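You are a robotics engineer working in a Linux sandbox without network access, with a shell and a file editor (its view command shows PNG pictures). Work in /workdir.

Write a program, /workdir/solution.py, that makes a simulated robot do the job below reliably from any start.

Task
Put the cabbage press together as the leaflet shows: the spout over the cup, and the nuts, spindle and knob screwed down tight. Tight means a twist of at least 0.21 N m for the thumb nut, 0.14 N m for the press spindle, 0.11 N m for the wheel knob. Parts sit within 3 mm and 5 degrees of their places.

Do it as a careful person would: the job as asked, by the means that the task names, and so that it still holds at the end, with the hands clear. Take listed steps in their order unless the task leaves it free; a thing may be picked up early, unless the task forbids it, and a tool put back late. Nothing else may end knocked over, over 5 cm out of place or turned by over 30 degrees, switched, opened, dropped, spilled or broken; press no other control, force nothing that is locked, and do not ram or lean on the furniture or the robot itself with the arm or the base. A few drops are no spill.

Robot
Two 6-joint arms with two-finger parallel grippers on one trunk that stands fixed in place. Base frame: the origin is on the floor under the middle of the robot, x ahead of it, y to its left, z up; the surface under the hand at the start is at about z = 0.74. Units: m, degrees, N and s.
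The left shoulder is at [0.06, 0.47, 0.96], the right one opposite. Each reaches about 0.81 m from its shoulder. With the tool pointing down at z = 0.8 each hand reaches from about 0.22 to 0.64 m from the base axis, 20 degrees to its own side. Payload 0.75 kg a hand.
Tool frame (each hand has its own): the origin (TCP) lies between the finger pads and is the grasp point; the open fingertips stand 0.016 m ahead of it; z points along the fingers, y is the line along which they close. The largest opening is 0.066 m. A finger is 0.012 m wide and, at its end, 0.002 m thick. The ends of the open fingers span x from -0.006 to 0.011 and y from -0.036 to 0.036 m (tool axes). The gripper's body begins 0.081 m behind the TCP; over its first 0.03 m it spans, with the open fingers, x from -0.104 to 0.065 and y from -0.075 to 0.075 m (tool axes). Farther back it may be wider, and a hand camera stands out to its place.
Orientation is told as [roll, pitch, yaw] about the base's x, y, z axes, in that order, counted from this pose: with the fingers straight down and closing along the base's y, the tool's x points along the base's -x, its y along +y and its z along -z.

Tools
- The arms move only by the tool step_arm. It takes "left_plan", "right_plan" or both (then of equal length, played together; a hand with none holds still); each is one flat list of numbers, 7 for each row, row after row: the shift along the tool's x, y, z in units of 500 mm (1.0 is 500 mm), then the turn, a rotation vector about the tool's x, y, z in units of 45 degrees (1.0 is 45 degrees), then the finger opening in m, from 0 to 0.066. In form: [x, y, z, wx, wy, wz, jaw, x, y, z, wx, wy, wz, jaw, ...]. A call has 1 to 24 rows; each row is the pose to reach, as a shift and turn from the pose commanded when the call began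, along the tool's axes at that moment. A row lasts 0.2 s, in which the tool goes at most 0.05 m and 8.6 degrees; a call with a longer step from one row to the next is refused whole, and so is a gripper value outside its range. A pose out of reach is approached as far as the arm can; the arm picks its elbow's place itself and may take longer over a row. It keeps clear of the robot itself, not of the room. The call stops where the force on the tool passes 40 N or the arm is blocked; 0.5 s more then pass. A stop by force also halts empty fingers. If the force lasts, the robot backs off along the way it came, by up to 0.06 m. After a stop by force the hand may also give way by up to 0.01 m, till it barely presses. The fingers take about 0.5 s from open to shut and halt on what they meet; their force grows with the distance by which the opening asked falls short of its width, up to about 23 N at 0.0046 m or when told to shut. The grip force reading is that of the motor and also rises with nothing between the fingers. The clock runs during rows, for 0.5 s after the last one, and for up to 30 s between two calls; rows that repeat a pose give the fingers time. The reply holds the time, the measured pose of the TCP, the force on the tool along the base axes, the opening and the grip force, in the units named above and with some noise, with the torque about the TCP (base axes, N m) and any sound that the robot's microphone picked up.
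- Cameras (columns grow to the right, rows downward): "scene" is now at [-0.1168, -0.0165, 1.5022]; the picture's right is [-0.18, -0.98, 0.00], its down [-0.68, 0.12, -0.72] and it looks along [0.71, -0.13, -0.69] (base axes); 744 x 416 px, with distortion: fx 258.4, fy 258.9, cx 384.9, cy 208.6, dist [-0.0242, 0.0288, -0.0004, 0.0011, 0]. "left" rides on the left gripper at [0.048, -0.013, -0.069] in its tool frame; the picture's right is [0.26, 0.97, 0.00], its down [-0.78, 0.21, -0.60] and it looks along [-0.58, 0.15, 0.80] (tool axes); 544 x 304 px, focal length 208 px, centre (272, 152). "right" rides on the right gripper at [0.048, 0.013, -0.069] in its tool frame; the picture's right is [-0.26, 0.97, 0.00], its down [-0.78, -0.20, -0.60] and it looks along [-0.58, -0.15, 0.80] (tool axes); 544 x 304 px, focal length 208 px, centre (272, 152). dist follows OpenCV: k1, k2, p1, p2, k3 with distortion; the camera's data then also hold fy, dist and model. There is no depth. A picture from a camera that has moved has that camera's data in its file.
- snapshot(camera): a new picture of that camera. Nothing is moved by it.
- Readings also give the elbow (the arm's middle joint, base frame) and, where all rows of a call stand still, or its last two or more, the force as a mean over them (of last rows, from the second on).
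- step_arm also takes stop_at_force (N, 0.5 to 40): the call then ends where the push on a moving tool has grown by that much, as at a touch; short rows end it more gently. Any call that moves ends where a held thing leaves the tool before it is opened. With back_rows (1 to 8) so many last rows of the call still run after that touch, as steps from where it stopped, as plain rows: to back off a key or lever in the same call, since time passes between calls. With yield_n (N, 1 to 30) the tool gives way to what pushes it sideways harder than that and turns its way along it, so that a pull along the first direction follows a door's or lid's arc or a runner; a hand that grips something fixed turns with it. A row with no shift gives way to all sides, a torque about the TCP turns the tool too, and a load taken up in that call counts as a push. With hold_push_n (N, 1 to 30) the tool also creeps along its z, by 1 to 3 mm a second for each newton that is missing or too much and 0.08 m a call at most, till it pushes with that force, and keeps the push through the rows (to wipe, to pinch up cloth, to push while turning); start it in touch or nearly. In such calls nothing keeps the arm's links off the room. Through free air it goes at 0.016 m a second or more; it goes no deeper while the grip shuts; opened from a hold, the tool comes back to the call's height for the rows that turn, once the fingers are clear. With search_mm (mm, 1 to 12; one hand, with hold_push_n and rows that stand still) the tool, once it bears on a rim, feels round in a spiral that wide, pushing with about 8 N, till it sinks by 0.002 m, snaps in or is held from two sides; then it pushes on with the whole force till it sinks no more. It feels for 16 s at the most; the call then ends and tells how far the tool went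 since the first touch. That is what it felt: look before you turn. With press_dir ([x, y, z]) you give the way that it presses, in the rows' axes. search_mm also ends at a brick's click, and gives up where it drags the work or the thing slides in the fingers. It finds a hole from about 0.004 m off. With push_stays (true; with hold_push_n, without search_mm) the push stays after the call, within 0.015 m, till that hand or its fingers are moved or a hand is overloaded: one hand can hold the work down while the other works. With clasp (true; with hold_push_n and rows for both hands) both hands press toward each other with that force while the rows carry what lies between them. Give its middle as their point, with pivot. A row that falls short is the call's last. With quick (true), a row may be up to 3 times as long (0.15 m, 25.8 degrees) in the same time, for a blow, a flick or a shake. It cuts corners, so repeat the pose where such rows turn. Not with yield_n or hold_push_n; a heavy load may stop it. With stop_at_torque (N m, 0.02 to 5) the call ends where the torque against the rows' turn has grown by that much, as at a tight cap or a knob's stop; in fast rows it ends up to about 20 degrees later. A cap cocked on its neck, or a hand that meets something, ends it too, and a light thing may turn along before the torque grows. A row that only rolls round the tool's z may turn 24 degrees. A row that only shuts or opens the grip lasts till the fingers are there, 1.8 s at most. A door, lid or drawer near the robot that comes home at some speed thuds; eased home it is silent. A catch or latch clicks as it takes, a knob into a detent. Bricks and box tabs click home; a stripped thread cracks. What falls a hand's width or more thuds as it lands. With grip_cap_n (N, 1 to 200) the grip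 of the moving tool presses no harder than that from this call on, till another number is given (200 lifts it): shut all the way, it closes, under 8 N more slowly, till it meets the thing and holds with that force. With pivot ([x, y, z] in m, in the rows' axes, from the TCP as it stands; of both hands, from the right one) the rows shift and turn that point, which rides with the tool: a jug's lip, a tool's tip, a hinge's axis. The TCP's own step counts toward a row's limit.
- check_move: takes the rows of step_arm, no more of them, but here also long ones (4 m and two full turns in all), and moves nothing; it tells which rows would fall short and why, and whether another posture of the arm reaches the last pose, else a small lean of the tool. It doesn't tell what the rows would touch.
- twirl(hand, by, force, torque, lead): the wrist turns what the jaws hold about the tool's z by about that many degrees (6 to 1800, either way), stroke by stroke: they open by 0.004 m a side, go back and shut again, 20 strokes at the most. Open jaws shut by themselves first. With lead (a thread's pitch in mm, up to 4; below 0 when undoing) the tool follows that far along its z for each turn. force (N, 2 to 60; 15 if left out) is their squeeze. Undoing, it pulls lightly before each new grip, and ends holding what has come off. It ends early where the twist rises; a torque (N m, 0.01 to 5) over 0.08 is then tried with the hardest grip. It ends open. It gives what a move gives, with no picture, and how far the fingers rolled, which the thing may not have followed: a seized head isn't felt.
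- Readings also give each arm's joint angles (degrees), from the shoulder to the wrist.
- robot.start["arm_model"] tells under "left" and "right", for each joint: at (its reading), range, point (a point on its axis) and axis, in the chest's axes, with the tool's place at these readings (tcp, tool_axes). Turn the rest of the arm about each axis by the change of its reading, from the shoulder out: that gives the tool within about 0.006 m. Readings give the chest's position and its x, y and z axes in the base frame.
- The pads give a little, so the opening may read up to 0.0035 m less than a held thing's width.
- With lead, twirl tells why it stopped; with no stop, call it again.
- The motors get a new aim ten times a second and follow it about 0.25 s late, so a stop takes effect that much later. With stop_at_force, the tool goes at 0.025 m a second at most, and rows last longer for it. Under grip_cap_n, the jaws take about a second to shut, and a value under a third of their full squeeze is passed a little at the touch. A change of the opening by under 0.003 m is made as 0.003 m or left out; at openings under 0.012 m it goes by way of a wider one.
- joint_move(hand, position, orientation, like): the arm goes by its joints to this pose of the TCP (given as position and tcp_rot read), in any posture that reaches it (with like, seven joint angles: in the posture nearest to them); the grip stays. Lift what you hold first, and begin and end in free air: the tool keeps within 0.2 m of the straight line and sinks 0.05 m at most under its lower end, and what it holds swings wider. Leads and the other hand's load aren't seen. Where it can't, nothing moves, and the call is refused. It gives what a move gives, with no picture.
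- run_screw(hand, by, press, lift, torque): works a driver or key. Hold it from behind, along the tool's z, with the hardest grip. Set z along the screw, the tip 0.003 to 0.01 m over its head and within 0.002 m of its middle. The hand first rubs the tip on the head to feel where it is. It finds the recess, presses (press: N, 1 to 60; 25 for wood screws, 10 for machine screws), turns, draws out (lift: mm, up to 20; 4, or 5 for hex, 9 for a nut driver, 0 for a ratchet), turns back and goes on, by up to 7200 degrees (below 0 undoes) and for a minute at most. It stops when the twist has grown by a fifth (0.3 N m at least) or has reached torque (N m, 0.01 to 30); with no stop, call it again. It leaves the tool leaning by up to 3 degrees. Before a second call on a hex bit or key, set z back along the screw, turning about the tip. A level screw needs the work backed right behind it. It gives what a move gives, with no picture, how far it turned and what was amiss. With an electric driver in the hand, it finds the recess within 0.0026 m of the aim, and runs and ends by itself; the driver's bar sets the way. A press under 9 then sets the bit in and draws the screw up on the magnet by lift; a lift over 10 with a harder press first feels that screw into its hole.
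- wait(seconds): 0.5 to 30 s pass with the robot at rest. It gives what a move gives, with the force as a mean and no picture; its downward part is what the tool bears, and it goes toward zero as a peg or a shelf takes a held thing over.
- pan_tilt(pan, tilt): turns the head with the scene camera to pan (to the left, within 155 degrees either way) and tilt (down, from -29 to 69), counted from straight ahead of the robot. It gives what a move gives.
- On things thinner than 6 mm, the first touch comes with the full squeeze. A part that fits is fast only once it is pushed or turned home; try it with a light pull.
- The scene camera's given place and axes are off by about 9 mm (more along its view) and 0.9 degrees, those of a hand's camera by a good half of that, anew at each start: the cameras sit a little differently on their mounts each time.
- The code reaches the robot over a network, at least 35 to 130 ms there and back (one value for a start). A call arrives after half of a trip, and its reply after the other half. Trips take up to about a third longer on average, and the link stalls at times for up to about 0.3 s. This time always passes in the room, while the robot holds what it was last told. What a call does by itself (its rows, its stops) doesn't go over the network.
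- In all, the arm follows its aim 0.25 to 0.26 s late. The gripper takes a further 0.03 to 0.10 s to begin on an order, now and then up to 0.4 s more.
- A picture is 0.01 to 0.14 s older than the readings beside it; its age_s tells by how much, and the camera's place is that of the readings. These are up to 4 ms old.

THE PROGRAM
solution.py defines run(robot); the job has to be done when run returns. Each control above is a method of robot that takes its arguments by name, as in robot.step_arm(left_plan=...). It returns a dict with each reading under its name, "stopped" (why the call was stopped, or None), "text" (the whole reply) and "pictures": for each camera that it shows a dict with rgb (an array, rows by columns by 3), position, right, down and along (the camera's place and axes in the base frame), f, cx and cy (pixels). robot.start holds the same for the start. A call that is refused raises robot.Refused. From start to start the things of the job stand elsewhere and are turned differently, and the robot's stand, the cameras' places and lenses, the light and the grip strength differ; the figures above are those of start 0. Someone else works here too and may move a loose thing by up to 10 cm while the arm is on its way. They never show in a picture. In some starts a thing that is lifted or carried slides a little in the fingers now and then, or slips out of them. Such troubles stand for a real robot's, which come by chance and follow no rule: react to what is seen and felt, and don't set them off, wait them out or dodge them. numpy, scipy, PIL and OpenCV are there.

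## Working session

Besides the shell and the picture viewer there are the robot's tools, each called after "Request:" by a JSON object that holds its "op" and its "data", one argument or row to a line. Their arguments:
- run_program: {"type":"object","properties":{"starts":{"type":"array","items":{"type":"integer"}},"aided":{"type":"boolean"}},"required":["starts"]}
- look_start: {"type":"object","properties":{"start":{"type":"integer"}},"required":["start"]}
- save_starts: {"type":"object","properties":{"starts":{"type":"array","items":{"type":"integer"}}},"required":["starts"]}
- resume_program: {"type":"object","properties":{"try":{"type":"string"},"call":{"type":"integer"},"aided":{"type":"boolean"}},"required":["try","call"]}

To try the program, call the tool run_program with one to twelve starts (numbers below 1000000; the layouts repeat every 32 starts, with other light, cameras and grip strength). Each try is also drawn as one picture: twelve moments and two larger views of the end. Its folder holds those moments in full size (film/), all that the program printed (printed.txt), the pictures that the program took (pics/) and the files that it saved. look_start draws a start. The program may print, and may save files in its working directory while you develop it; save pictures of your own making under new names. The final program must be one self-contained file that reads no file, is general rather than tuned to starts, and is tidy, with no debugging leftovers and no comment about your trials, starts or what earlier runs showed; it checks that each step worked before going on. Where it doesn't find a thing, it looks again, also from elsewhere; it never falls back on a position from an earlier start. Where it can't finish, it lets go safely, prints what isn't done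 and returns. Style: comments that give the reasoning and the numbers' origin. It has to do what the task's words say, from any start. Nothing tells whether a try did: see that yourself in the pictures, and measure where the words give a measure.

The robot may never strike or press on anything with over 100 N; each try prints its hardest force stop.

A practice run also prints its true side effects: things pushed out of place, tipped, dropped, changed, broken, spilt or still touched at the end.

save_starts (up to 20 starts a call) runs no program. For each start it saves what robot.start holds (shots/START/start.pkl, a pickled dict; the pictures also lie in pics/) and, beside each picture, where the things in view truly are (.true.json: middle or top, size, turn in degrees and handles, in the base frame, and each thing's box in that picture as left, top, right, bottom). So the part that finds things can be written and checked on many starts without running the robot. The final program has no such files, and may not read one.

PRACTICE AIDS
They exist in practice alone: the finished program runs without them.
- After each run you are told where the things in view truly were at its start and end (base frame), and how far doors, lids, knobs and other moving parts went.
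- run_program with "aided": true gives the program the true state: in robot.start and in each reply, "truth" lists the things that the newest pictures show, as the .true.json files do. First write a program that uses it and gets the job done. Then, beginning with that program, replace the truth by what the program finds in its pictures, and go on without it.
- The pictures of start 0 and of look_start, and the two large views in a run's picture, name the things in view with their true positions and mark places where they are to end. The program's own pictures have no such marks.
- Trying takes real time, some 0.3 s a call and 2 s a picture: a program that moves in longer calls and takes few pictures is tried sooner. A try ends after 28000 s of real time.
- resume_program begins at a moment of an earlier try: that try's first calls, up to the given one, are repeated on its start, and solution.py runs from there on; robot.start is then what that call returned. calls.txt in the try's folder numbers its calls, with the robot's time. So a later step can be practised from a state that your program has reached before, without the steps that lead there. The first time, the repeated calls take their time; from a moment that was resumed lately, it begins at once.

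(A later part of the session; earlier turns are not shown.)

```bash
cd /workdir; cat src/k_screws.py
```

```text
from j_skills import *

# ----------------------------------------------------------------------------
# Screwing down, by strokes of the wrist's roll with the fingers upright on the part's axis.
# ----------------------------------------------------------------------------

# Pitch and length of each thread in mm, from the parts' descent, and the task's twist in N m.
Thread = namedtuple('Thread', 'pitch length tight')
THREADS = dict(nut=Thread(1.25, 7, 0.21), spindle=Thread(6, 30, 0.14), knob=Thread(1.25, 7.5, 0.11))
STROKE = 158 * DEG                       # to either side of the roll's middle
SEATED = 4 * MM                          # a screw that is seen this near to its thread's end may be at it
LOADED = 0.07                            # a twist above this, in N m, is more than the reading's scatter


def upright(hand, point, roll=0.0):
    """The pose with the fingers straight down at a point and the wrist's roll at that angle."""
    return pose(point, aimed(heading_to(hand, point), 0, roll))


def rolled(T, angle, pitch=0.0):
    """The rows that roll the tool from a pose, 23.5 degrees at a time, and follow a thread."""
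    count = int(np.ceil(abs(angle) / (23.5 * DEG)))
    return [T @ pose(EZ * pitch * MM * part / (2 * np.pi), about(2, part)) for part in angle * np.arange(1, count + 1) / count]


class Screwing:
    """One part being screwed down by one hand."""

    def __init__(self, arms, eyes, name):
        self.arms, self.eyes, self.world, self.name = arms, eyes, arms.world, name
        self.thread, self.hold = THREADS[kind_of(name)], HOLDS[kind_of(name)][0]
        self.seat = pose((SEATS[name].place - self.thread.length * EZ) * MM)
        self.hand = min(HANDS, key=lambda hand: range_to(hand, self.world.at(name)[:3, 3]))
        self.width = self.hold.width * MM
        self.frictions = [0.14]          # what the roll reads while it turns freely, in N m
        self.wary = 0                    # short steps still to be made after a stop by torque
        self.best, self.slips = 0, 0     # the highest twist at the thread's end; how often the fingers slipped there

    def twist(self):
        return self.arms.reading[self.hand + '_moment'][2] - np.median(self.frictions)

    def roll(self):
        return self.world.joints[self.hand][5]

    def to_go(self):
        return (self.world.at(self.name) - self.world.at('base') @ self.seat)[2, 3]

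    def grip_pose(self):
        """Over the thread's axis, with the wrist wound back and the fingertips clear of what the part comes down on."""
        place = (self.world.at('base') @ self.seat)[:3, 3] + EZ * max(self.to_go() + (self.hold.height + self.hold.ahead) * MM, 21 * MM)
        return upright(self.hand, place, self.world.offsets[self.hand][5] - STROKE)

    def turn_by(self, angle, press, **options):
        """Roll the wrist; True if the rising twist stopped it."""
        arms, hand, before = self.arms, self.hand, self.roll()
        start = arms.aim[hand] @ pose(press * EZ)
        stopped = arms.play({hand: [start] * (press > 0) + rolled(start, angle, self.thread.pitch)}, **options)
        note('   ROLL', round(angle / DEG), 'at', round(self.roll() / DEG), 'M', arms.reading[hand + '_moment'][2], round(self.twist(), 2), (stopped or '')[:60])  #dev
        if stopped and 'torque' not in stopped and not (self.best > LOADED and 'left the tool' in stopped):
            raise Trouble(f'turning the {self.name}: {stopped}')
        sunk = (self.roll() - before) / (2 * np.pi) * self.thread.pitch
        self.world.loosen(self.name, doubt(np.array([0, 0, 0.4 * sunk]), 0), -sunk * MM * np.eye(6)[2])
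        return bool(stopped)

    def stroke(self):
        """Grip and turn as far as the wrist goes, or till the twist suffices or the fingers slip."""
        arms, world, hand = self.arms, self.world, self.hand
        wanted = 1.6 * self.thread.tight + 0.06      # friction grows with the load, and the reading scatters
        arms.settle(hand, self.grip_pose(), across=1.5 * MM, upward=2 * MM, tries=3)
        arms.grip(hand, 0)
        if abs(world.opening[hand] - self.width) > 4 * MM:
            raise Trouble(f'the grip on the {self.name} is {world.opening[hand] / MM:.0f} mm wide')
        press, twist, loaded = 2 * MM, 0, []     # a slight push keeps the part on its thread
        while self.roll() < STROKE - 2 * DEG and self.best < wanted:
            # A stop by torque may fail to come, and fingers that slip for long walk off the part. So the last
            # millimetres go in short steps, as do those after such a stop, with a reading at rest after each.
            free, room = (self.to_go() / MM - 1.5) / self.thread.pitch * 2 * np.pi, STROKE - self.roll()
            easy = twist < LOADED and self.best < 2 * LOADED
            if not loaded:
                place = world.at(hand)[:2, 3]
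            if free > 30 * DEG and easy and self.wary <= 0:
                self.wary, press = 3 * self.turn_by(min(free, room), press, stop_at_torque=0.05), 0
                if self.wary:
                    continue
            else:
                step = 20 if easy and self.wary < 3 else np.clip((wanted - twist) / 0.02, 3, 8)
                self.turn_by(min(step * DEG, room), press)
                self.wary, press = self.wary - 1, 0
            twist = self.twist()
            if abs(twist) < LOADED and self.best < 2 * LOADED:
                self.frictions.append(arms.reading[hand + '_moment'][2])
            self.best = max(self.best, twist) if self.to_go() < SEATED else 0
            loaded = loaded + [twist] if twist > LOADED or max(loaded, default=0) > 2 * LOADED else []
            walked = size(world.at(hand)[:2, 3] - place) > 3 * MM or world.opening[hand] < self.width - 4 * MM
            if loaded and (walked or len(loaded) >= 10 or twist < max(loaded) - 0.12):
                self.slips += self.best > 2 * LOADED
                return

    def tight(self):
        """Fingers that slip give no more; then the twist counts with less of a margin, after three slips with none."""
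        margin = (0.12, 0.06, 0.04, -0.04)[min(self.slips, 3)]
        return self.best >= self.thread.tight + margin and self.to_go() < SEATED

    def run(self):
        arms, world, hand = self.arms, self.world, self.hand
        arms.travel(OTHER[hand], PARK[OTHER[hand]])          # the camera's bracket sweeps a wide circle
        arms.jaw[hand] = self.width + 17 * MM
        arms.travel(hand, shifted(self.grip_pose(), 0.03 * EZ))
        for _ in range(int(self.thread.length / self.thread.pitch * np.pi / STROKE) + 7):
            self.eyes.look(hand, 'base', 'beam', self.name)
            self.stroke()
            note('   LEFT', self.name, round(self.to_go() / MM, 1), 'best', round(self.best, 2), 'slips', self.slips); truth_of(kind_of(self.name))  #dev
            arms.grip(hand, self.width + 17 * MM)
            arms.regain_aim(hand)
            if self.tight():
                break
            back = -STROKE - self.roll()
            over = arms.straight(hand, self.grip_pose() @ pose(axes=about(2, -back)), 0.02)
            if arms.play({hand: over + rolled(over[-1], back)}):
                raise Trouble(f'the {hand} wrist was stopped while it wound back')
        arms.glide(hand, shifted(world.at(hand), 0.04 * EZ), free=True)
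        if not self.tight():
            raise Trouble(f'the {self.name} did not get tight')
        if self.best < self.thread.tight:
            print(f'The fingers slip on the {self.name} at about {self.best:.2f} N m; it may not be quite tight.')
```

```bash
cd /workdir; ls runs | tail -20; for d in runs/067_*; do echo $d; grep -h "LEFT " $d/log.txt | cut -c1-220; done
```

```text
065_start242
065_start243
065_start244
065_start245
065_start246
065_start247
066_start272
066_start276
067_start248
067_start249
067_start250
067_start251
067_start252
067_start253
067_start254
067_start255
067_start256
067_start257
067_start258
067_start259
runs/067_start248
   LEFT nut left 6.5 best 0 slips 0
   LEFT nut left 5.2 best 0 slips 0
   LEFT nut left 4.1 best 0 slips 0
   LEFT nut left 3.0 best 0 slips 0
   LEFT nut left 1.9 best 0.06 slips 0
   LEFT nut left 0.9 best 0.06 slips 0
   LEFT nut left -0.2 best 0.33 slips 0
   LEFT nut right 6.5 best 0 slips 0
   LEFT nut right 5.4 best 0 slips 0
   LEFT nut right 4.3 best 0 slips 0
   LEFT nut right 3.0 best 0 slips 0
   LEFT nut right 1.9 best 0 slips 0
   LEFT nut right 0.7 best 0.04 slips 0
   LEFT nut right -0.4 best 0.25 slips 0
   LEFT nut right -0.5 best 0.4 slips 0
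   LEFT spindle 24.8 best 0 slips 0
   LEFT spindle 19.9 best 0 slips 0
   LEFT spindle 14.5 best 0 slips 0
   LEFT spindle 9.1 best 0 slips 0
   LEFT spindle 4.0 best 0 slips 0
   LEFT spindle -0.3 best 0.37 slips 0
   LEFT knob 7.2 best 0 slips 0
   LEFT knob 6.2 best 0 slips 0
   LEFT knob 5.4 best 0 slips 0
   LEFT knob 4.6 best 0 slips 0
   LEFT knob 3.3 best 0 slips 0
   LEFT knob 2.2 best 0.01 slips 0
   LEFT knob 1.3 best 0.33 slips 0
runs/067_start249
   LEFT nut left 6.7 best 0 slips 0
   LEFT nut left 5.4 best 0 slips 0
   LEFT nut left 4.3 best 0 slips 0
   LEFT nut left 3.2 best 0 slips 0
   LEFT nut left 2.0 best 0 slips 0
   LEFT nut left 1.0 best 0.03 slips 0
   LEFT nut left -0.1 best 0.43 slips 0
   LEFT nut right 6.5 best 0 slips 0
   LEFT nut right 5.2 best 0 slips 0
   LEFT nut right 4.2 best 0 slips 0
   LEFT nut right 3.0 best 0 slips 0
   LEFT nut right 2.0 best 0.01 slips 0
   LEFT nut right 0.8 best 0.04 slips 0
   LEFT nut right -0.2 best 0.4 slips 0
   LEFT spindle 25.2 best 0 slips 0
   LEFT spindle 19.3 best 0 slips 0
   LEFT spindle 13.8 best 0 slips 0
   LEFT spindle 8.6 best 0 slips 0
   LEFT spindle 2.8 best 0.01 slips 0
   LEFT spindle -0.5 best 0.32 slips 0
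   LEFT knob 7.1 best 0 slips 0
   LEFT knob 6.1 best 0 slips 0
   LEFT knob 5.1 best 0 slips 0
   LEFT knob 4.1 best 0 slips 0
   LEFT knob 3.1 best 0 slips 0
   LEFT knob 2.2 best 0.02 slips 0
   LEFT knob 1.0 best 0.47 slips 0
runs/067_start250
   LEFT nut left 7.7 best 0 slips 0
   LEFT nut left 5.8 best 0 slips 0
   LEFT nut left 4.5 best 0 slips 0
   LEFT nut left 3.4 best 0.01 slips 0
   LEFT nut left 2.2 best 0.04 slips 0
   LEFT nut left 1.2 best 0.04 slips 0
   LEFT nut left 0.1 best 0.4 slips 0
   LEFT nut right 6.4 best 0 slips 0
   LEFT nut right 5.3 best 0 slips 0
   LEFT nut right 4.1 best 0 slips 0
   LEFT nut right 3.2 best 0 slips 0
   LEFT nut right 2.1 best 0 slips 0
   LEFT nut right 0.9 best 0.03 slips 0
   LEFT nut right -0.1 best 0.43 slips 0
   LEFT spindle 25.0 best 0 slips 0
   LEFT spindle 19.4 best 0 slips 0
   LEFT spindle 14.1 best 0 slips 0
   LEFT spindle 8.9 best 0 slips 0
   LEFT spindle 3.7 best 0.01 slips 0
   LEFT spindle -0.4 best 0.38 slips 0
   LEFT knob 7.4 best 0 slips 0
   LEFT knob 6.3 best 0 slips 0
   LEFT knob 5.4 best 0 slips 0
   LEFT knob 4.4 best 0 slips 0
   LEFT knob 3.4 best 0 slips 0
   LEFT knob 2.4 best 0 slips 0
   LEFT knob 1.4 best 0.28 slips 0
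runs/067_start251
   LEFT nut left 6.7 best 0 slips 0
   LEFT nut left 5.9 best 0 slips 0
   LEFT nut left 4.9 best 0 slips 0
   LEFT nut left 3.9 best 0.04 slips 0
   LEFT nut left 2.9 best 0.04 slips 0
   LEFT nut left 1.8 best 0.04 slips 0
   LEFT nut left 0.8 best 0.04 slips 0
   LEFT nut left -0.3 best 0.35 slips 1
   LEFT nut right 6.6 best 0 slips 0
   LEFT nut right 5.4 best 0 slips 0
   LEFT nut right 4.4 best 0 slips 0
   LEFT nut right 3.2 best 0.02 slips 0
   LEFT nut right 2.1 best 0.06 slips 0
   LEFT nut right 1.2 best 0.06 slips 0
   LEFT nut right 0.1 best 0.44 slips 0
   LEFT spindle 25.2 best 0 slips 0
   LEFT spindle 19.5 best 0 slips 0
   LEFT spindle 14.4 best 0 slips 0
   LEFT spindle 8.9 best 0 slips 0
   LEFT spindle 3.9 best 0 slips 0
   LEFT spindle -0.3 best 0.3 slips 0
   LEFT knob 7.2 best 0 slips 0
   LEFT knob 6.3 best 0 slips 0
   LEFT knob 5.5 best 0 slips 0
   LEFT knob 4.6 best 0 slips 0
   LEFT knob 3.5 best 0 slips 0
   LEFT knob 2.4 best 0.01 slips 0
   LEFT knob 1.6 best 0.31 slips 0
runs/067_start252
   LEFT nut left 7.4 best 0 slips 0
   LEFT nut left 6.1 best 0 slips 0
   LEFT nut left 5.0 best 0 slips 0
   LEFT nut left 3.8 best 0 slips 0
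   LEFT nut left 2.7 best 0 slips 0
   LEFT nut left 1.6 best 0 slips 0
   LEFT nut left 0.4 best 0.35 slips 1
   LEFT nut right 6.3 best 0 slips 0
   LEFT nut right 5.3 best 0 slips 0
   LEFT nut right 4.6 best 0 slips 0
   LEFT nut right 3.7 best 0 slips 0
   LEFT nut right 2.8 best 0.05 slips 0
   LEFT nut right 2.0 best 0.05 slips 0
   LEFT nut right 0.6 best 0.1 slips 0
   LEFT nut right 0.4 best 0.25 slips 1
   LEFT nut right 0.3 best 0.25 slips 2
   LEFT spindle 25.5 best 0 slips 0
   LEFT spindle 19.5 best 0 slips 0
   LEFT spindle 14.2 best 0 slips 0
   LEFT spindle 9.1 best 0 slips 0
   LEFT spindle 3.9 best 0 slips 0
   LEFT spindle 0.0 best 0.29 slips 0
   LEFT knob 7.3 best 0 slips 0
   LEFT knob 6.4 best 0 slips 0
   LEFT knob 5.4 best 0 slips 0
   LEFT knob 4.5 best 0 slips 0
   LEFT knob 3.6 best 0 slips 0
   LEFT knob 2.5 best 0 slips 0
   LEFT knob 1.6 best 0.08 slips 0
   LEFT knob 1.5 best 0.27 slips 0
runs/067_start253
   LEFT nut left 6.9 best 0 slips 0
   LEFT nut left 5.8 best 0 slips 0
   LEFT nut left 4.8 best 0 slips 0
   LEFT nut left 3.6 best 0 slips 0
   LEFT nut left 2.5 best 0 slips 0
   LEFT nut left 1.2 best 0 slips 0
   LEFT nut left 0.1 best 0.38 slips 1
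   LEFT nut right 6.2 best 0 slips 0
   LEFT nut right 5.0 best 0 slips 0
   LEFT nut right 4.1 best 0 slips 0
   LEFT nut right 3.1 best 0.01 slips 0
   LEFT nut right 2.1 best 0.01 slips 0
   LEFT nut right 1.2 best 0.01 slips 0
   LEFT nut right 0.2 best 0.4 slips 0
   LEFT spindle 25.5 best 0 slips 0
   LEFT spindle 20.2 best 0 slips 0
   LEFT spindle 14.7 best 0 slips 0
   LEFT spindle 9.4 best 0 slips 0
   LEFT spindle 4.2 best 0 slips 0
   LEFT spindle 0.1 best 0.44 slips 0
   LEFT knob 8.1 best 0 slips 0
   LEFT knob 6.8 best 0 slips 0
   LEFT knob 5.5 best 0 slips 0
   LEFT knob 4.4 best 0 slips 0
   LEFT knob 3.2 best 0 slips 0
   LEFT knob 2.1 best 0 slips 0
   LEFT knob 1.2 best 0.35 slips 0
runs/067_start254
   LEFT nut left 6.6 best 0 slips 0
   LEFT nut left 5.6 best 0 slips 0
   LEFT nut left 4.5 best 0 slips 0
   LEFT nut left 3.4 best 0.03 slips 0
   LEFT nut left 2.3 best 0.03 slips 0
   LEFT nut left 1.2 best 0.04 slips 0
   LEFT nut left 0.0 best 0.42 slips 0
   LEFT nut right 6.7 best 0 slips 0
   LEFT nut right 5.3 best 0 slips 0
   LEFT nut right 4.3 best 0 slips 0
   LEFT nut right 3.1 best 0 slips 0
   LEFT nut right 2.0 best 0 slips 0
   LEFT nut right 1.0 best 0.05 slips 0
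   LEFT nut right -0.0 best 0.42 slips 0
   LEFT spindle 23.5 best 0 slips 0
   LEFT spindle 18.9 best 0 slips 0
   LEFT spindle 13.8 best 0 slips 0
   LEFT spindle 8.8 best 0 slips 0
   LEFT spindle 3.6 best 0 slips 0
   LEFT spindle -0.1 best 0.3 slips 0
   LEFT knob 7.2 best 0 slips 0
   LEFT knob 6.3 best 0 slips 0
   LEFT knob 5.3 best 0 slips 0
   LEFT knob 4.5 best 0 slips 0
   LEFT knob 3.4 best 0 slips 0
   LEFT knob 2.1 best 0.04 slips 0
   LEFT knob 1.0 best 0.21 slips 0
   LEFT knob 1.0 best 0.31 slips 0
runs/067_start255
   LEFT nut left 6.9 best 0 slips 0
   LEFT nut left 5.2 best 0 slips 0
   LEFT nut left 4.0 best 0 slips 0
   LEFT nut left 3.0 best 0.02 slips 0
   LEFT nut left 1.9 best 0.02 slips 0
   LEFT nut left 0.7 best 0.03 slips 0
   LEFT nut left -0.3 best 0.36 slips 0
   LEFT nut right 6.6 best 0 slips 0
   LEFT nut right 5.4 best 0 slips 0
   LEFT nut right 4.4 best 0 slips 0
   LEFT nut right 3.2 best 0.02 slips 0
   LEFT nut right 2.2 best 0.02 slips 0
   LEFT nut right 1.2 best 0.02 slips 0
   LEFT nut right 0.2 best 0.04 slips 0
   LEFT nut right 0.1 best 0.32 slips 1
   LEFT spindle 24.1 best 0 slips 0
   LEFT spindle 19.1 best 0 slips 0
   LEFT spindle 14.7 best 0 slips 0
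   LEFT spindle 9.1 best 0 slips 0
   LEFT spindle 3.6 best 0.05 slips 0
   LEFT spindle -0.1 best 0.4 slips 0
   LEFT knob 6.8 best 0 slips 0
   LEFT knob 5.6 best 0 slips 0
   LEFT knob 4.7 best 0 slips 0
   LEFT knob 3.5 best 0 slips 0
   LEFT knob 2.3 best 0 slips 0
   LEFT knob 1.2 best 0.03 slips 0
   LEFT knob 0.3 best 0.49 slips 0
runs/067_start256
   LEFT nut left 6.7 best 0 slips 0
   LEFT nut left 5.5 best 0 slips 0
   LEFT nut left 4.3 best 0 slips 0
   LEFT nut left 3.2 best 0.02 slips 0
   LEFT nut left 2.1 best 0.02 slips 0
   LEFT nut left 1.0 best 0.03 slips 0
   LEFT nut left -0.1 best 0.08 slips 0
   LEFT nut left -0.2 best 0.32 slips 1
   LEFT nut right 6.4 best 0 slips 0
   LEFT nut right 5.5 best 0 slips 0
   LEFT nut right 4.5 best 0 slips 0
   LEFT nut right 3.4 best 0 slips 0
   LEFT nut right 2.4 best 0 slips 0
   LEFT nut right 1.4 best 0.04 slips 0
   LEFT nut right 0.3 best 0.44 slips 0
   LEFT spindle 25.7 best 0 slips 0
   LEFT spindle 19.9 best 0 slips 0
   LEFT spindle 14.7 best 0 slips 0
   LEFT spindle 9.6 best 0 slips 0
   LEFT spindle 4.0 best 0 slips 0
   LEFT spindle 0.1 best 0.35 slips 0
   LEFT knob 6.3 best 0 slips 0
   LEFT knob 5.4 best 0 slips 0
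   LEFT knob 5.1 best 0 slips 0
   LEFT knob 4.3 best 0 slips 0
   LEFT knob 3.4 best 0 slips 0
   LEFT knob 2.5 best 0 slips 0
   LEFT knob 1.5 best 0.24 slips 0
runs/067_start257
   LEFT nut right 6.9 best 0 slips 0
   LEFT nut right 4.9 best 0 slips 0
   LEFT nut right 3.9 best 0 slips 0
   LEFT nut right 2.7 best 0 slips 0
   LEFT nut right 1.5 best 0 slips 0
   LEFT nut right 0.7 best 0.07 slips 0
   LEFT nut right -0.5 best 0.18 slips 1
   LEFT nut right -0.5 best 0.33 slips 2
   LEFT nut left 7.1 best 0 slips 0
   LEFT nut left 5.9 best 0 slips 0
   LEFT nut left 4.9 best 0 slips 0
   LEFT nut left 3.6 best 0 slips 0
   LEFT nut left 2.5 best 0.03 slips 0
   LEFT nut left 1.6 best 0.03 slips 0
   LEFT nut left 0.3 best 0.2 slips 1
   LEFT nut left 0.4 best 0.29 slips 2
   LEFT spindle 25.6 best 0 slips 0
   LEFT spindle 20.2 best 0 slips 0
   LEFT spindle 14.9 best 0 slips 0
   LEFT spindle 9.7 best 0 slips 0
   LEFT spindle 4.3 best 0 slips 0
   LEFT spindle 0.4 best 0.31 slips 0
   LEFT knob 7.8 best 0 slips 0
   LEFT knob 6.7 best 0 slips 0
   LEFT knob 5.7 best 0 slips 0
   LEFT knob 4.6 best 0 slips 0
   LEFT knob 3.6 best 0 slips 0
   LEFT knob 2.4 best 0.04 slips 0
   LEFT knob 1.6 best 0.32 slips 0
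runs/067_start258
   LEFT nut left 6.7 best 0 slips 0
   LEFT nut left 5.3 best 0 slips 0
   LEFT nut left 4.2 best 0 slips 0
   LEFT nut left 3.1 best 0.01 slips 0
   LEFT nut left 2.0 best 0.01 slips 0
   LEFT nut left 0.8 best 0.06 slips 0
   LEFT nut left -0.2 best 0.4 slips 0
   LEFT nut right 6.7 best 0 slips 0
   LEFT nut right 5.5 best 0 slips 0
   LEFT nut right 4.6 best 0 slips 0
   LEFT nut right 3.4 best 0.0 slips 0
   LEFT nut right 2.6 best 0.0 slips 0
   LEFT nut right 1.4 best 0.0 slips 0
   LEFT nut right 0.0 best 0.32 slips 0
   LEFT nut right 0.3 best 0.32 slips 1
   LEFT spindle 25.1 best 0 slips 0
   LEFT spindle 19.5 best 0 slips 0
   LEFT spindle 14.4 best 0 slips 0
   LEFT spindle 9.1 best 0 slips 0
   LEFT spindle 4.2 best 0 slips 0
   LEFT spindle -0.5 best 0.36 slips 0
   LEFT knob 7.1 best 0 slips 0
   LEFT knob 6.0 best 0 slips 0
   LEFT knob 5.1 best 0 slips 0
   LEFT knob 4.1 best 0 slips 0
   LEFT knob 3.0 best 0 slips 0
   LEFT knob 2.0 best 0 slips 0
   LEFT knob 0.8 best 0.2 slips 1
runs/067_start259
   LEFT nut left 6.8 best 0 slips 0
   LEFT nut left 5.1 best 0 slips 0
   LEFT nut left 4.0 best 0 slips 0
   LEFT nut left 2.8 best 0 slips 0
   LEFT nut left 1.7 best 0 slips 0
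   LEFT nut left 1.9 best 0 slips 0
   LEFT nut left 1.1 best 0.04 slips 0
   LEFT nut left 0.7 best 0.39 slips 1
   LEFT nut right 6.2 best 0 slips 0
   LEFT nut right 5.5 best 0 slips 0
   LEFT nut right 4.3 best 0 slips 0
   LEFT nut right 3.4 best 0 slips 0
   LEFT nut right 2.3 best 0.03 slips 0
   LEFT nut right 1.2 best 0.03 slips 0
   LEFT nut right 0.1 best 0.46 slips 0
   LEFT spindle 25.5 best 0 slips 0
   LEFT spindle 20.4 best 0 slips 0
   LEFT spindle 14.6 best 0 slips 0
   LEFT spindle 9.4 best 0 slips 0
   LEFT spindle 4.1 best 0 slips 0
   LEFT spindle -0.1 best 0.48 slips 0
   LEFT knob 6.9 best 0 slips 0
   LEFT knob 6.2 best 0 slips 0
   LEFT knob 5.2 best 0 slips 0
   LEFT knob 4.3 best 0 slips 0
   LEFT knob 3.3 best 0.01 slips 0
   LEFT knob 2.3 best 0.01 slips 0
   LEFT knob 1.4 best 0.43 slips 0
```

```bash
cd /workdir; ls runs/067_start251 | head -30; ls runs/067_start251/film | head -20; grep -n "ROLL\|LEFT" runs/067_start251/log.txt | tail -32; echo; grep -n "ROLL\|LEFT" runs/067_start252/log.txt | grep -B25 -A1 "LEFT nut right 0.3"
```

```text
calls.txt
ck0.pkl
ck112.pkl
ck131.pkl
ck154.pkl
ck175.pkl
ck200.pkl
ck227.pkl
ck263.pkl
ck301.pkl
ck338.pkl
ck342.pkl
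ck358.pkl
ck385.pkl
ck468.pkl
ck492.pkl
ck567.pkl
ck579.pkl
ck598.pkl
ck620.pkl
ck652.pkl
ck701.pkl
ck71.pkl
ck731.pkl
ck755.pkl
ck802.pkl
ck825.pkl
ck95.pkl
film
film.png
00_0s.png
01_45s.png
02_107s.png
03_138s.png
04_240s.png
05_363s.png
06_512s.png
07_683s.png
08_948s.png
09_1074s.png
10_1258s.png
11_1413s.png
2083:   LEFT spindle 19.5 best 0 slips 0
2097:   ROLL 315 at 157 M 0.13 0.01 
2098:   LEFT spindle 14.4 best 0 slips 0
2110:   ROLL 315 at 157 M 0.11 -0.02 
2111:   LEFT spindle 8.9 best 0 slips 0
2125:   ROLL 315 at 157 M 0.06 -0.06 
2126:   LEFT spindle 3.9 best 0 slips 0
2138:   ROLL 144 at -15 M 0.09 -0.02 
2140:   ROLL 20 at 6 M 0.1 -0.01 
2142:   ROLL 20 at 26 M 0.09 -0.02 
2144:   ROLL 20 at 45 M 0.11 0.01 
2146:   ROLL 20 at 66 M 0.09 -0.02 
2148:   ROLL 20 at 85 M 0.23 0.13 
2150:   ROLL 8 at 93 M 0.33 0.23 
2152:   ROLL 3 at 96 M 0.4 0.3 
2153:   LEFT spindle -0.3 best 0.3 slips 0
2394:   ROLL 316 at 157 M 0.08 -0.06 
2395:   LEFT knob 7.2 best 0 slips 0
2405:   ROLL 316 at 158 M 0.09 -0.02 
2406:   LEFT knob 6.3 best 0 slips 0
2418:   ROLL 315 at 157 M 0.09 0.0 
2419:   LEFT knob 5.5 best 0 slips 0
2431:   ROLL 316 at 158 M 0.1 0.01 
2432:   LEFT knob 4.6 best 0 slips 0
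2446:   ROLL 316 at 158 M 0.09 0.0 
2447:   LEFT knob 3.5 best 0 slips 0
2457:   ROLL 316 at 157 M 0.1 0.01 
2458:   LEFT knob 2.4 best 0.01 slips 0
2470:   ROLL 309 at 124 M -0.28 -0.37 stopped in row 15 (left hand): the torque grew by the amount
2472:   ROLL 8 at 131 M 0.24 0.15 
2474:   ROLL 4 at 135 M 0.4 0.31 
2475:   LEFT knob 1.6 best 0.31 slips 0

1785:   LEFT nut right 2.0 best 0.05 slips 0
1797:   ROLL 65 at -94 M 0.15 0.06 
1799:   ROLL 20 at -74 M 0.13 0.03 
1801:   ROLL 20 at -54 M 0.09 -0.03 
1803:   ROLL 20 at -34 M 0.08 -0.02 
1805:   ROLL 20 at -14 M 0.09 0.0 
1807:   ROLL 20 at 6 M 0.06 -0.03 
1809:   ROLL 20 at 26 M 0.16 0.07 
1811:   ROLL 8 at 34 M 0.1 0.01 
1813:   ROLL 20 at 54 M 0.11 0.02 
1815:   ROLL 20 at 74 M 0.13 0.04 
1817:   ROLL 20 at 94 M 0.11 0.02 
1819:   ROLL 20 at 114 M 0.13 0.03 
1821:   ROLL 20 at 134 M 0.12 0.01 
1823:   ROLL 20 at 154 M 0.15 0.04 
1825:   ROLL 4 at 158 M 0.21 0.1 
1826:   LEFT nut right 0.6 best 0.1 slips 0
1838:   ROLL 20 at -138 M 0.2 0.09 
1840:   ROLL 8 at -130 M 0.27 0.16 
1842:   ROLL 8 at -122 M 0.28 0.17 
1844:   ROLL 8 at -114 M 0.36 0.25 
1846:   ROLL 7 at -107 M 0.34 0.23 
1847:   LEFT nut right 0.4 best 0.25 slips 1
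1859:   ROLL 8 at -151 M 0.31 0.2 
1861:   ROLL 8 at -143 M 0.33 0.22 
1862:   LEFT nut right 0.3 best 0.25 slips 2
2068:   ROLL 316 at 157 M 0.07 -0.07 
```

```bash
cd /workdir; for s in 248 256 258 257 253 250; do echo == $s; grep "ROLL\|LEFT" runs/067_start$s/log.txt | tail -14 | cut -c1-120; done
```

```text
== 248
   LEFT knob 5.4 best 0 slips 0
   ROLL 315 at 157 M 0.14 0.02 
   LEFT knob 4.6 best 0 slips 0
   ROLL 316 at 157 M 0.12 -0.02 
   LEFT knob 3.3 best 0 slips 0
   ROLL 315 at 157 M 0.14 0.01 
   LEFT knob 2.2 best 0.01 slips 0
   ROLL 224 at 66 M 0.12 -0.02 
   ROLL 20 at 86 M 0.1 -0.03 
   ROLL 20 at 106 M 0.14 0.02 
   ROLL 20 at 126 M 0.32 0.19 
   ROLL 3 at 129 M 0.36 0.23 
   ROLL 3 at 132 M 0.46 0.33 
   LEFT knob 1.3 best 0.33 slips 0
== 256
   LEFT knob 5.4 best 0 slips 0
   ROLL 316 at 157 M 0.14 0.02 
   LEFT knob 5.1 best 0 slips 0
   ROLL 316 at 157 M 0.12 -0.01 
   LEFT knob 4.3 best 0 slips 0
   ROLL 315 at 157 M 0.09 -0.03 
   LEFT knob 3.4 best 0 slips 0
   ROLL 315 at 158 M 0.11 -0.01 
   LEFT knob 2.5 best 0 slips 0
   ROLL 291 at 134 M 0.24 0.12 
   ROLL 6 at 140 M 0.29 0.17 
   ROLL 3 at 143 M 0.35 0.23 
   ROLL 3 at 146 M 0.36 0.24 
   LEFT knob 1.5 best 0.24 slips 0
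== 258
   ROLL 20 at -44 M 0.1 -0.04 
   ROLL 20 at -24 M 0.15 0.01 
   ROLL 20 at -4 M 0.16 0.02 
   ROLL 20 at 16 M 0.15 0.01 
   ROLL 20 at 36 M 0.11 -0.03 
   ROLL 20 at 56 M 0.12 -0.02 
   ROLL 20 at 76 M 0.12 -0.02 
   ROLL 20 at 96 M 0.12 -0.02 
   ROLL 20 at 116 M 0.19 0.05 
   ROLL 20 at 136 M 0.32 0.18 
   ROLL 3 at 139 M 0.34 0.2 
   ROLL 3 at 142 M 0.28 0.14 
   ROLL 5 at 147 M 0.18 0.04 
   LEFT knob 0.8 best 0.2 slips 1
== 257
   ROLL 315 at 158 M 0.11 -0.01 
   LEFT knob 6.7 best 0 slips 0
   ROLL 315 at 157 M 0.07 -0.04 
   LEFT knob 5.7 best 0 slips 0
   ROLL 316 at 157 M 0.1 -0.01 
   LEFT knob 4.6 best 0 slips 0
   ROLL 316 at 158 M 0.1 0.0 
   LEFT knob 3.6 best 0 slips 0
   ROLL 317 at 157 M 0.14 0.04 
   LEFT knob 2.4 best 0.04 slips 0
   ROLL 308 at 114 M -0.24 -0.34 stopped in row 14 (right hand): the torque grew by the amoun
   ROLL 8 at 120 M 0.32 0.22 
   ROLL 3 at 123 M 0.42 0.32 
   LEFT knob 1.6 best 0.32 slips 0
== 253
   LEFT knob 5.5 best 0 slips 0
   ROLL 316 at 157 M 0.16 0.01 
   LEFT knob 4.4 best 0 slips 0
   ROLL 316 at 157 M 0.1 -0.05 
   LEFT knob 3.2 best 0 slips 0
   ROLL 315 at 157 M 0.12 -0.03 
   LEFT knob 2.1 best 0 slips 0
   ROLL 202 at 43 M 0.11 -0.03 
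   ROLL 20 at 63 M 0.12 -0.02 
   ROLL 20 at 83 M 0.13 0.0 
   ROLL 20 at 103 M 0.19 0.06 
   ROLL 20 at 123 M 0.34 0.21 
   ROLL 3 at 125 M 0.48 0.35 
   LEFT knob 1.2 best 0.35 slips 0
== 250
   LEFT knob 5.4 best 0 slips 0
   ROLL 316 at 157 M 0.14 0.01 
   LEFT knob 4.4 best 0 slips 0
   ROLL 316 at 158 M 0.12 -0.02 
   LEFT knob 3.4 best 0 slips 0
   ROLL 316 at 157 M 0.12 -0.02 
   LEFT knob 2.4 best 0 slips 0
   ROLL 257 at 98 M 0.1 -0.03 
   ROLL 20 at 118 M 0.28 0.16 
   ROLL 4 at 122 M 0.36 0.24 
   ROLL 3 at 125 M 0.32 0.2 
   ROLL 3 at 128 M 0.32 0.2 
   ROLL 3 at 131 M 0.41 0.28 
   LEFT knob 1.4 best 0.28 slips 0
```

```bash
cd /workdir; ls runs/067_start251 | grep -v "^ck"; sed -n 2459,2490p runs/067_start251/log.txt | cut -c1-260; echo; grep -n "ROLL 308 at 114" runs/067_start257/log.txt
```

```text
calls.txt
film
film.png
lag.pkl
layout.pkl
log.txt
pics
printed.txt
solution.py
w
      #792 t=1336.7  L n=1 p=[409.1  47.5 954.3] F=[2.9, -4.7, -0.2] w=42.6/0.1   
      #793 t=1340.3  L n=15 p=[409.5  46.5 949.6] F=[1.7, -0.6, -0.5] w=42.6/0.0   
      #794 picture left
        fit base: ok  q=0.83 n=51 sur=0 step=[ 0.1  0.4 -0.1  0.1 -0.  -0.1]
        fit beam: ok  q=0.64 n=46 sur=1 step=[ 0.2  0.  -0.1  0.   0.1  0.1]
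        fit knob: ok  q=0.61 n=92 sur=1 step=[ 0.2 -0.4  0.2  0.1 -0.   0. ]
   settle left [-0.2  1.   2.8] 0.7 [-0.3  0.1 -0.7 -0.1  0.4] [1.3 1.  0.8 1.5 0.7]
      #795 t=1341.3  L n=1 p=[407.5  47.8 952.3] F=[3.4, -5.7, -2.2] w=42.6/0.1   
   settle left [ 1.4 -0.1  0.1] 0.7 [-0.2  0.1 -0.7 -0.1  0.2] [1.4 1.  0.8 1.5 0.6]
      #796 t=1342.2  L n=1 p=[408.5  48.4 952.5] F=[4.6, -5.3, -0.6] w=24.0/33.3   
      #797 t=1346.7  L n=15 p=[414.5  49.7 952. ] F=[-7.0, 11.5, -1.5] w=23.0/32.9 {'stop_at_torque': 0.05} STOP stopped in row 15 (left hand): the torque grew by the amount asked; the commanded pose is now the measured one stopped in row 15 (left hand): the t
   ROLL 309 at 124 M -0.28 -0.37 stopped in row 15 (left hand): the torque grew by the amount
      #798 t=1347.4  L n=1 p=[415.9  49.3 952. ] F=[3.9, -3.3, 0.0] w=22.1/33.2   
   ROLL 8 at 131 M 0.24 0.15 
      #799 t=1348.2  L n=1 p=[416.6  48.9 951.9] F=[2.4, -2.3, -0.7] w=21.8/33.4   
   ROLL 4 at 135 M 0.4 0.31 
   LEFT knob 1.6 best 0.31 slips 0
      #800 t=1349.2  L n=1 p=[412.4  50.3 950. ] F=[8.6, -9.6, 1.7] w=41.9/0.3   
      #801 t=1349.9 joint_move L n=0 p=[413.2  49.3 953.3] F=[0.7, 0.3, 0.7] w=41.9/0.1 {'position': [0.411, 0.053, 0.967], 'like': [50.1, 43.3, 0.0, 44.4, -1.3, 94.4, -135.8], 'orientation': [-0.831, 0.998, 173.991]}  
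      #802 t=1351.3  L n=4 p=[412.5  49.5 994.6] F=[-11.9, 15.3, -5.4] w=41.9/0.1   
==== [] None after call 802 t=1351.3 cpu=278
ACTION slide base [0.539 0.011 0.74 ] t 1351.3
travel left [0.402 0.162 0.849] spare 1.4 rows 21
      #803 t=1357.0  L n=24 p=[351.7 168.1 912.8] F=[7.9, -4.2, -2.5] w=35.8/0.0   
      #804 t=1359.2  L n=8 p=[404.  159.  850.1] F=[-5.2, 3.6, 2.6] w=35.8/0.0   
      #805 picture left
        fit base: ok  q=0.73 n=101 sur=1 step=[-0.4 -0.1 -0.5  0.1 -0.  -0.2]
        fit sleeve right: out of sight
        fit sleeve left: ok  q=1.18 n=76 sur=1 step=[-0.1  0.4  0.  -0.1  0.1  0.2]
        fit nut right: out of sight
        fit nut left: ok  q=0.53 n=58 sur=1 step=[-0.2 -0.1 -0.3 -0.1 -0.1  0. ]
        fit cup: ok  q=0.92 n=48 sur=2 step=[ 0.1 -0.3  0.3 -0.   0.1  0. ]

2351:   ROLL 308 at 114 M -0.24 -0.34 stopped in row 14 (right hand): the torque grew by the amoun
```

```bash
cd /workdir; cat src/n_job.py; cat src/head.txt; wc -l src/*
```

```text
from m_search import *

# ----------------------------------------------------------------------------
# The job.
# ----------------------------------------------------------------------------

WATCHED = ('sleeve', 'beam', 'spindle')  # the hand that holds these cannot see their guides well
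TURNED = dict(dict.fromkeys(THREADS, Screwing), pan=Aiming)
DOING = dict(put='putting the {} in', relay='laying the {} aside', slide='sliding the {}')
PATIENCE, MOST_STEPS = 4, 70             # troubles in a row, and steps in all, before the job is given up


class Job:
    def __init__(self, robot):
        self.robot, self.world = robot, World(robot.start)
        self.arms = Arms(robot, self.world)
        self.eyes = Eyes(self.arms)
        self.search, self.bench = Search(self.arms, self.eyes), None
        self.todo, self.loose = list(SEATS), None        # loose: a part that is on but has yet to be turned home
        self.troubles, self.shaken, self.aimed = 0, False, False

    def seated(self, name):
        """Whether a part sits on its seat within what the task allows, but for the turn that is still to come."""
        T, seat = inverse(self.world.at('base')) @ self.world.at(name), SEATS[name]
        off, length = T[:3, 3] / MM - seat.place, THREADS.get(kind_of(name), Thread(0, 0, 0)).length
        turned = min(abs(wrap(yaw_of(T) - yaw * DEG)) for yaw in seat.yaws) if seat.yaws else 0
        note('   SEATED?', name, off.round(1), round(lean_of(T) / DEG, 1), round(turned / DEG, 1))  #dev
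        return size(off[:2]) < 2.7 and -3 - length < off[2] < 3 and lean_of(T) < 4.5 * DEG and turned < 20 * DEG

    def inspect(self, name, cameras=()):
        """Whether the part is seen to sit right: by the cameras as they stand, else from two more sides."""
        seen = [name in self.eyes.look_at_press(camera, name) for camera in cameras]
        for hand in sorted(HANDS, key=lambda hand: range_to(hand, self.world.at(name)[:3, 3])):
            if any(seen) and self.seated(name):
                break
            if self.eyes.face(hand, middle_of(name, self.world.at(name)), 0.2, 35 * DEG):
                seen.append(name in self.eyes.look_at_press(hand, name))
        truth_of(kind_of(name))  #dev
        if not any(seen):
            self.world.drop(name)
        return any(seen) and self.seated(name)

    def accept(self, name):
        """The part is in: from now on it goes with the press."""
        world = self.world
        world.attach(name, 'base')
        seat = pose(carry(world.at('base'), np.multiply(SEATS[name].place, MM)), about(2, yaw_of(world.at(name))))
        ways = [0, 1, 3, 4] + [2] * (kind_of(name) not in THREADS)
        world.assume(name, 'base', seat, np.eye(6)[ways], np.array([0.7 * MM, 0.7 * MM, 0.5 * MM, 0.5 * DEG, 0.5 * DEG])[ways])
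        self.todo.remove(name)
        self.loose, self.troubles = name if kind_of(name) in TURNED else None, 0

    def rise(self, name):
        """How far a part must go straight up to come free."""
        T = inverse(self.world.at('base')) @ self.world.at(name)
        on_guide = size(T[:2, 3] / MM - SEATS[name].place[:2]) < 15
        return max(LIFT, on_guide * ((SEATS[name].place[2] + SEATS[name].entry) * MM + HOVER - T[2, 3]))

    def slide(self, goal, ways):
        before = self.world.at('base')
        try:
            Sliding(self.arms, self.eyes, goal, ways).run()
        finally:
            if size((self.world.at('base') - before)[:2, 3]) > 0.02:         # part of the way is progress, too
                self.troubles = 0

    def put(self, carrying):
        carrying.build_in(watched=kind_of(carrying.name) in WATCHED or self.troubles > 0)
        if not self.inspect(carrying.name, carrying.cameras):
            raise Trouble(f'the {carrying.name} does not sit right')
        self.accept(carrying.name)

    def tell(self, news):
        print(f"{self.arms.reading['time_s']:.0f} s: {news}.")

    def act(self, action):
        what, name, how, spots = action
        self.tell(DOING[what].format(name))
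        note('ACTION', what, name, (how.hand, round(how.cost, 1), how.goal[:3, 3], 'tilt', round(np.degrees(np.arccos(-(how.goal @ how.grip)[2, 2])))) if what != 'slide' else how[0][:3, 3], 't', S['t'])  #dev
        if what == 'slide':
            return self.slide(*how)
        carrying = Carrying(self.arms, self.eyes, name, how.hand)
        try:
            carrying.take(how, self.rise(name))
            if what == 'relay':
                self.bench.relays[name] += 1
                carrying.lay_down(spots)
            else:
                self.put(carrying)
        except Trouble:
            self.world.mishaps[how.hand].append(self.world.at(how.hand))
            raise

    def away(self):
        return size((self.world.at('base') - self.bench.home)[:2, 3]) > NEAR_HOME + 5 * MM

    def clear_hand(self, hand):
        """Lay down what the hand holds; else open it and draw it back."""
        world, arms, name = self.world, self.arms, self.world.held(hand)
        arms.relax(hand)
        if name:
            carrying, bases = Carrying(arms, self.eyes, name, hand), [world.at('base'), self.bench.home]
            if world.at(name)[2, 3] < TABLE + 0.22:
                carrying.check(arms.glide(hand, shifted(world.at(hand), self.rise(name) * EZ)), 'lifting')
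            self.eyes.look(hand, name)
            # If it cannot be set down as it should rest, it goes down as it hangs.
            balls, T = arms.cloud(hand), world.at(name)
            hanging = pose((T[2, 3] - (balls[:, 2] - balls[:, 3]).min() + TABLE + PRESS + 1 * MM) * EZ, T[:3, :3])
            stops = [self.bench.aside_stop(name, bases, rest) for rest in [*restings(name, T), hanging]]
            carrying.lay_down(next((stop for stop in stops if best_goal(stop, hand) is not None), stops[-1]))
        elif world.at(hand)[2, 3] < PARK[hand][2, 3] - 0.05:
            if arms.jaw[hand] == 0:
                arms.grip(hand, world.opening[hand] + AIR)
            arms.glide(hand, backed_off(world.at(hand), 0.06))

    def regroup(self):
        """After a trouble: free the hands and see how things lie."""
        for hand in sorted(HANDS, key=lambda hand: bool(self.world.held(hand))):
            self.clear_hand(hand)
        if self.bench:
            self.search.update()
        if self.loose and not self.inspect(self.loose):
            self.world.attach(self.loose, None)
            self.todo, self.loose = [self.loose] + self.todo, None
            self.search.update()
        for name in self.todo[:2] if self.bench else ():         # one that slipped over its guide may have gone home by itself
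            if self.seated(name) and self.inspect(name):
                self.accept(name)
        self.shaken = False

    def survey(self):
        self.bench, self.troubles = Bench(self.world, self.search.survey()), 0

    def build(self):
        if self.loose:
            self.tell(f'turning the {self.loose} home')
            TURNED[kind_of(self.loose)](self.arms, self.eyes, self.loose).run()
            self.world.attach(self.loose, 'base')
            self.loose, self.troubles = None, 0
            return
        action = self.bench.next_action(self.todo)
        if action is None:
            self.world.drop(self.todo[0])                # it may have been mistaken
            raise Trouble(f'no way was found to put the {self.todo[0]} in')
        self.act(action)

    def take_back(self):
        action = self.bench.way_home(self.todo)
        if action is None:
            raise Trouble('no way was found to slide the press back')
        self.act(action)

    def check_spout(self):
        """The later steps may have turned the pan."""
        Aiming(self.arms, self.eyes, 'pan').run(3.3 * DEG)
        self.world.attach('pan', 'base')
        self.aimed = True

    def attempt(self, step):
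        try:
            step()
        except (Trouble, self.robot.Refused) as trouble:
            self.tell(f'trouble: {trouble}')
            note('TROUBLE', trouble); truth_of('')  #dev
            self.troubles, self.shaken = self.troubles + 1, True

    def persist(self, step, needed):
        """Repeat a step while it is needed."""
        for _ in range(MOST_STEPS):
            if self.troubles > PATIENCE or not (self.shaken or needed()):
                break
            checkpoint(self, f'{self.todo[:1]} {self.loose}')  #dev
            self.attempt(self.regroup if self.shaken else step)

    def astray(self):
        """A last look from both sides: the parts of the press that should show there and do not."""
        missed = {name: 0 for name in ['base', *SEATS] if name not in self.todo}
        for hand in HANDS:
            if self.eyes.face(hand, self.world.at('base')[:3, 3] + 0.1 * EZ, 0.28, 50 * DEG):
                picture = self.eyes.picture(hand)
                for name in missed:
                    missed[name] += self.eyes.fit(hand, picture, name).fails()
        return [name for name in missed if missed[name] == 2]

    def finish(self):
        if self.bench and not self.shaken:
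            for name in self.astray():
                print(f'Not done: the {name} is no longer seen in its place.')
        truth_of('')  #dev
        for hand in HANDS:
            self.arms.travel(hand, PARK[hand])

    def run(self):
        self.persist(self.survey, lambda: self.bench is None)
        if self.bench:
            self.persist(self.build, lambda: self.todo or self.loose)
            self.troubles = min(self.troubles, PATIENCE - 1)     # a half-built press is taken back as well
            self.persist(self.take_back, self.away)
            self.persist(self.check_spout, lambda: not (self.aimed or self.todo))
        self.attempt(self.finish)
        undone = [f'the {self.loose} is not turned home'] * bool(self.loose) + [f'the {name} is not in' for name in self.todo]
        if self.bench and self.away():
            undone.append('the press is not back in its place')
        if not (self.aimed or self.todo):
            undone.append('the spout is not seen to point at the cup')
        print('Not done: ' + '; '.join(undone) + '.' if undone else 'All parts are in and screwed down.')
        note('END', undone, 't', S['t'])  #dev


def run(robot):
    Job(robot).run()
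"""Put the cabbage press together.

The parts are found by fitting their known shapes to the cameras' pictures; one Kalman filter keeps
their poses together with the errors of the arms and of the cameras' mounts. They go in in the leaflet's
order, each under the eyes of the hands' cameras, and each is checked on its seat before the next one.
Where the screws are out of an upright hand's reach, both hands slide the press nearer, and back at the end.
After any trouble the hands are freed, what has moved is looked for again, and the step is planned anew.
"""
      0 src/__pycache__
    217 src/a_geometry.py
     84 src/b_chain.py
    215 src/c_pictures.py
    109 src/d_shapes.py
    179 src/e_world.py
    111 src/f_sight.py
    167 src/g2_plans.py
    362 src/g3_bench.py
     64 src/g_room.py
    267 src/h_arms.py
      8 src/head.txt
    134 src/i_eyes.py
    314 src/j_skills.py
    125 src/k_screws.py
    433 src/m_search.py
    211 src/n_job.py
   3000 totalwc: src/__pycache__: Is a directory
```

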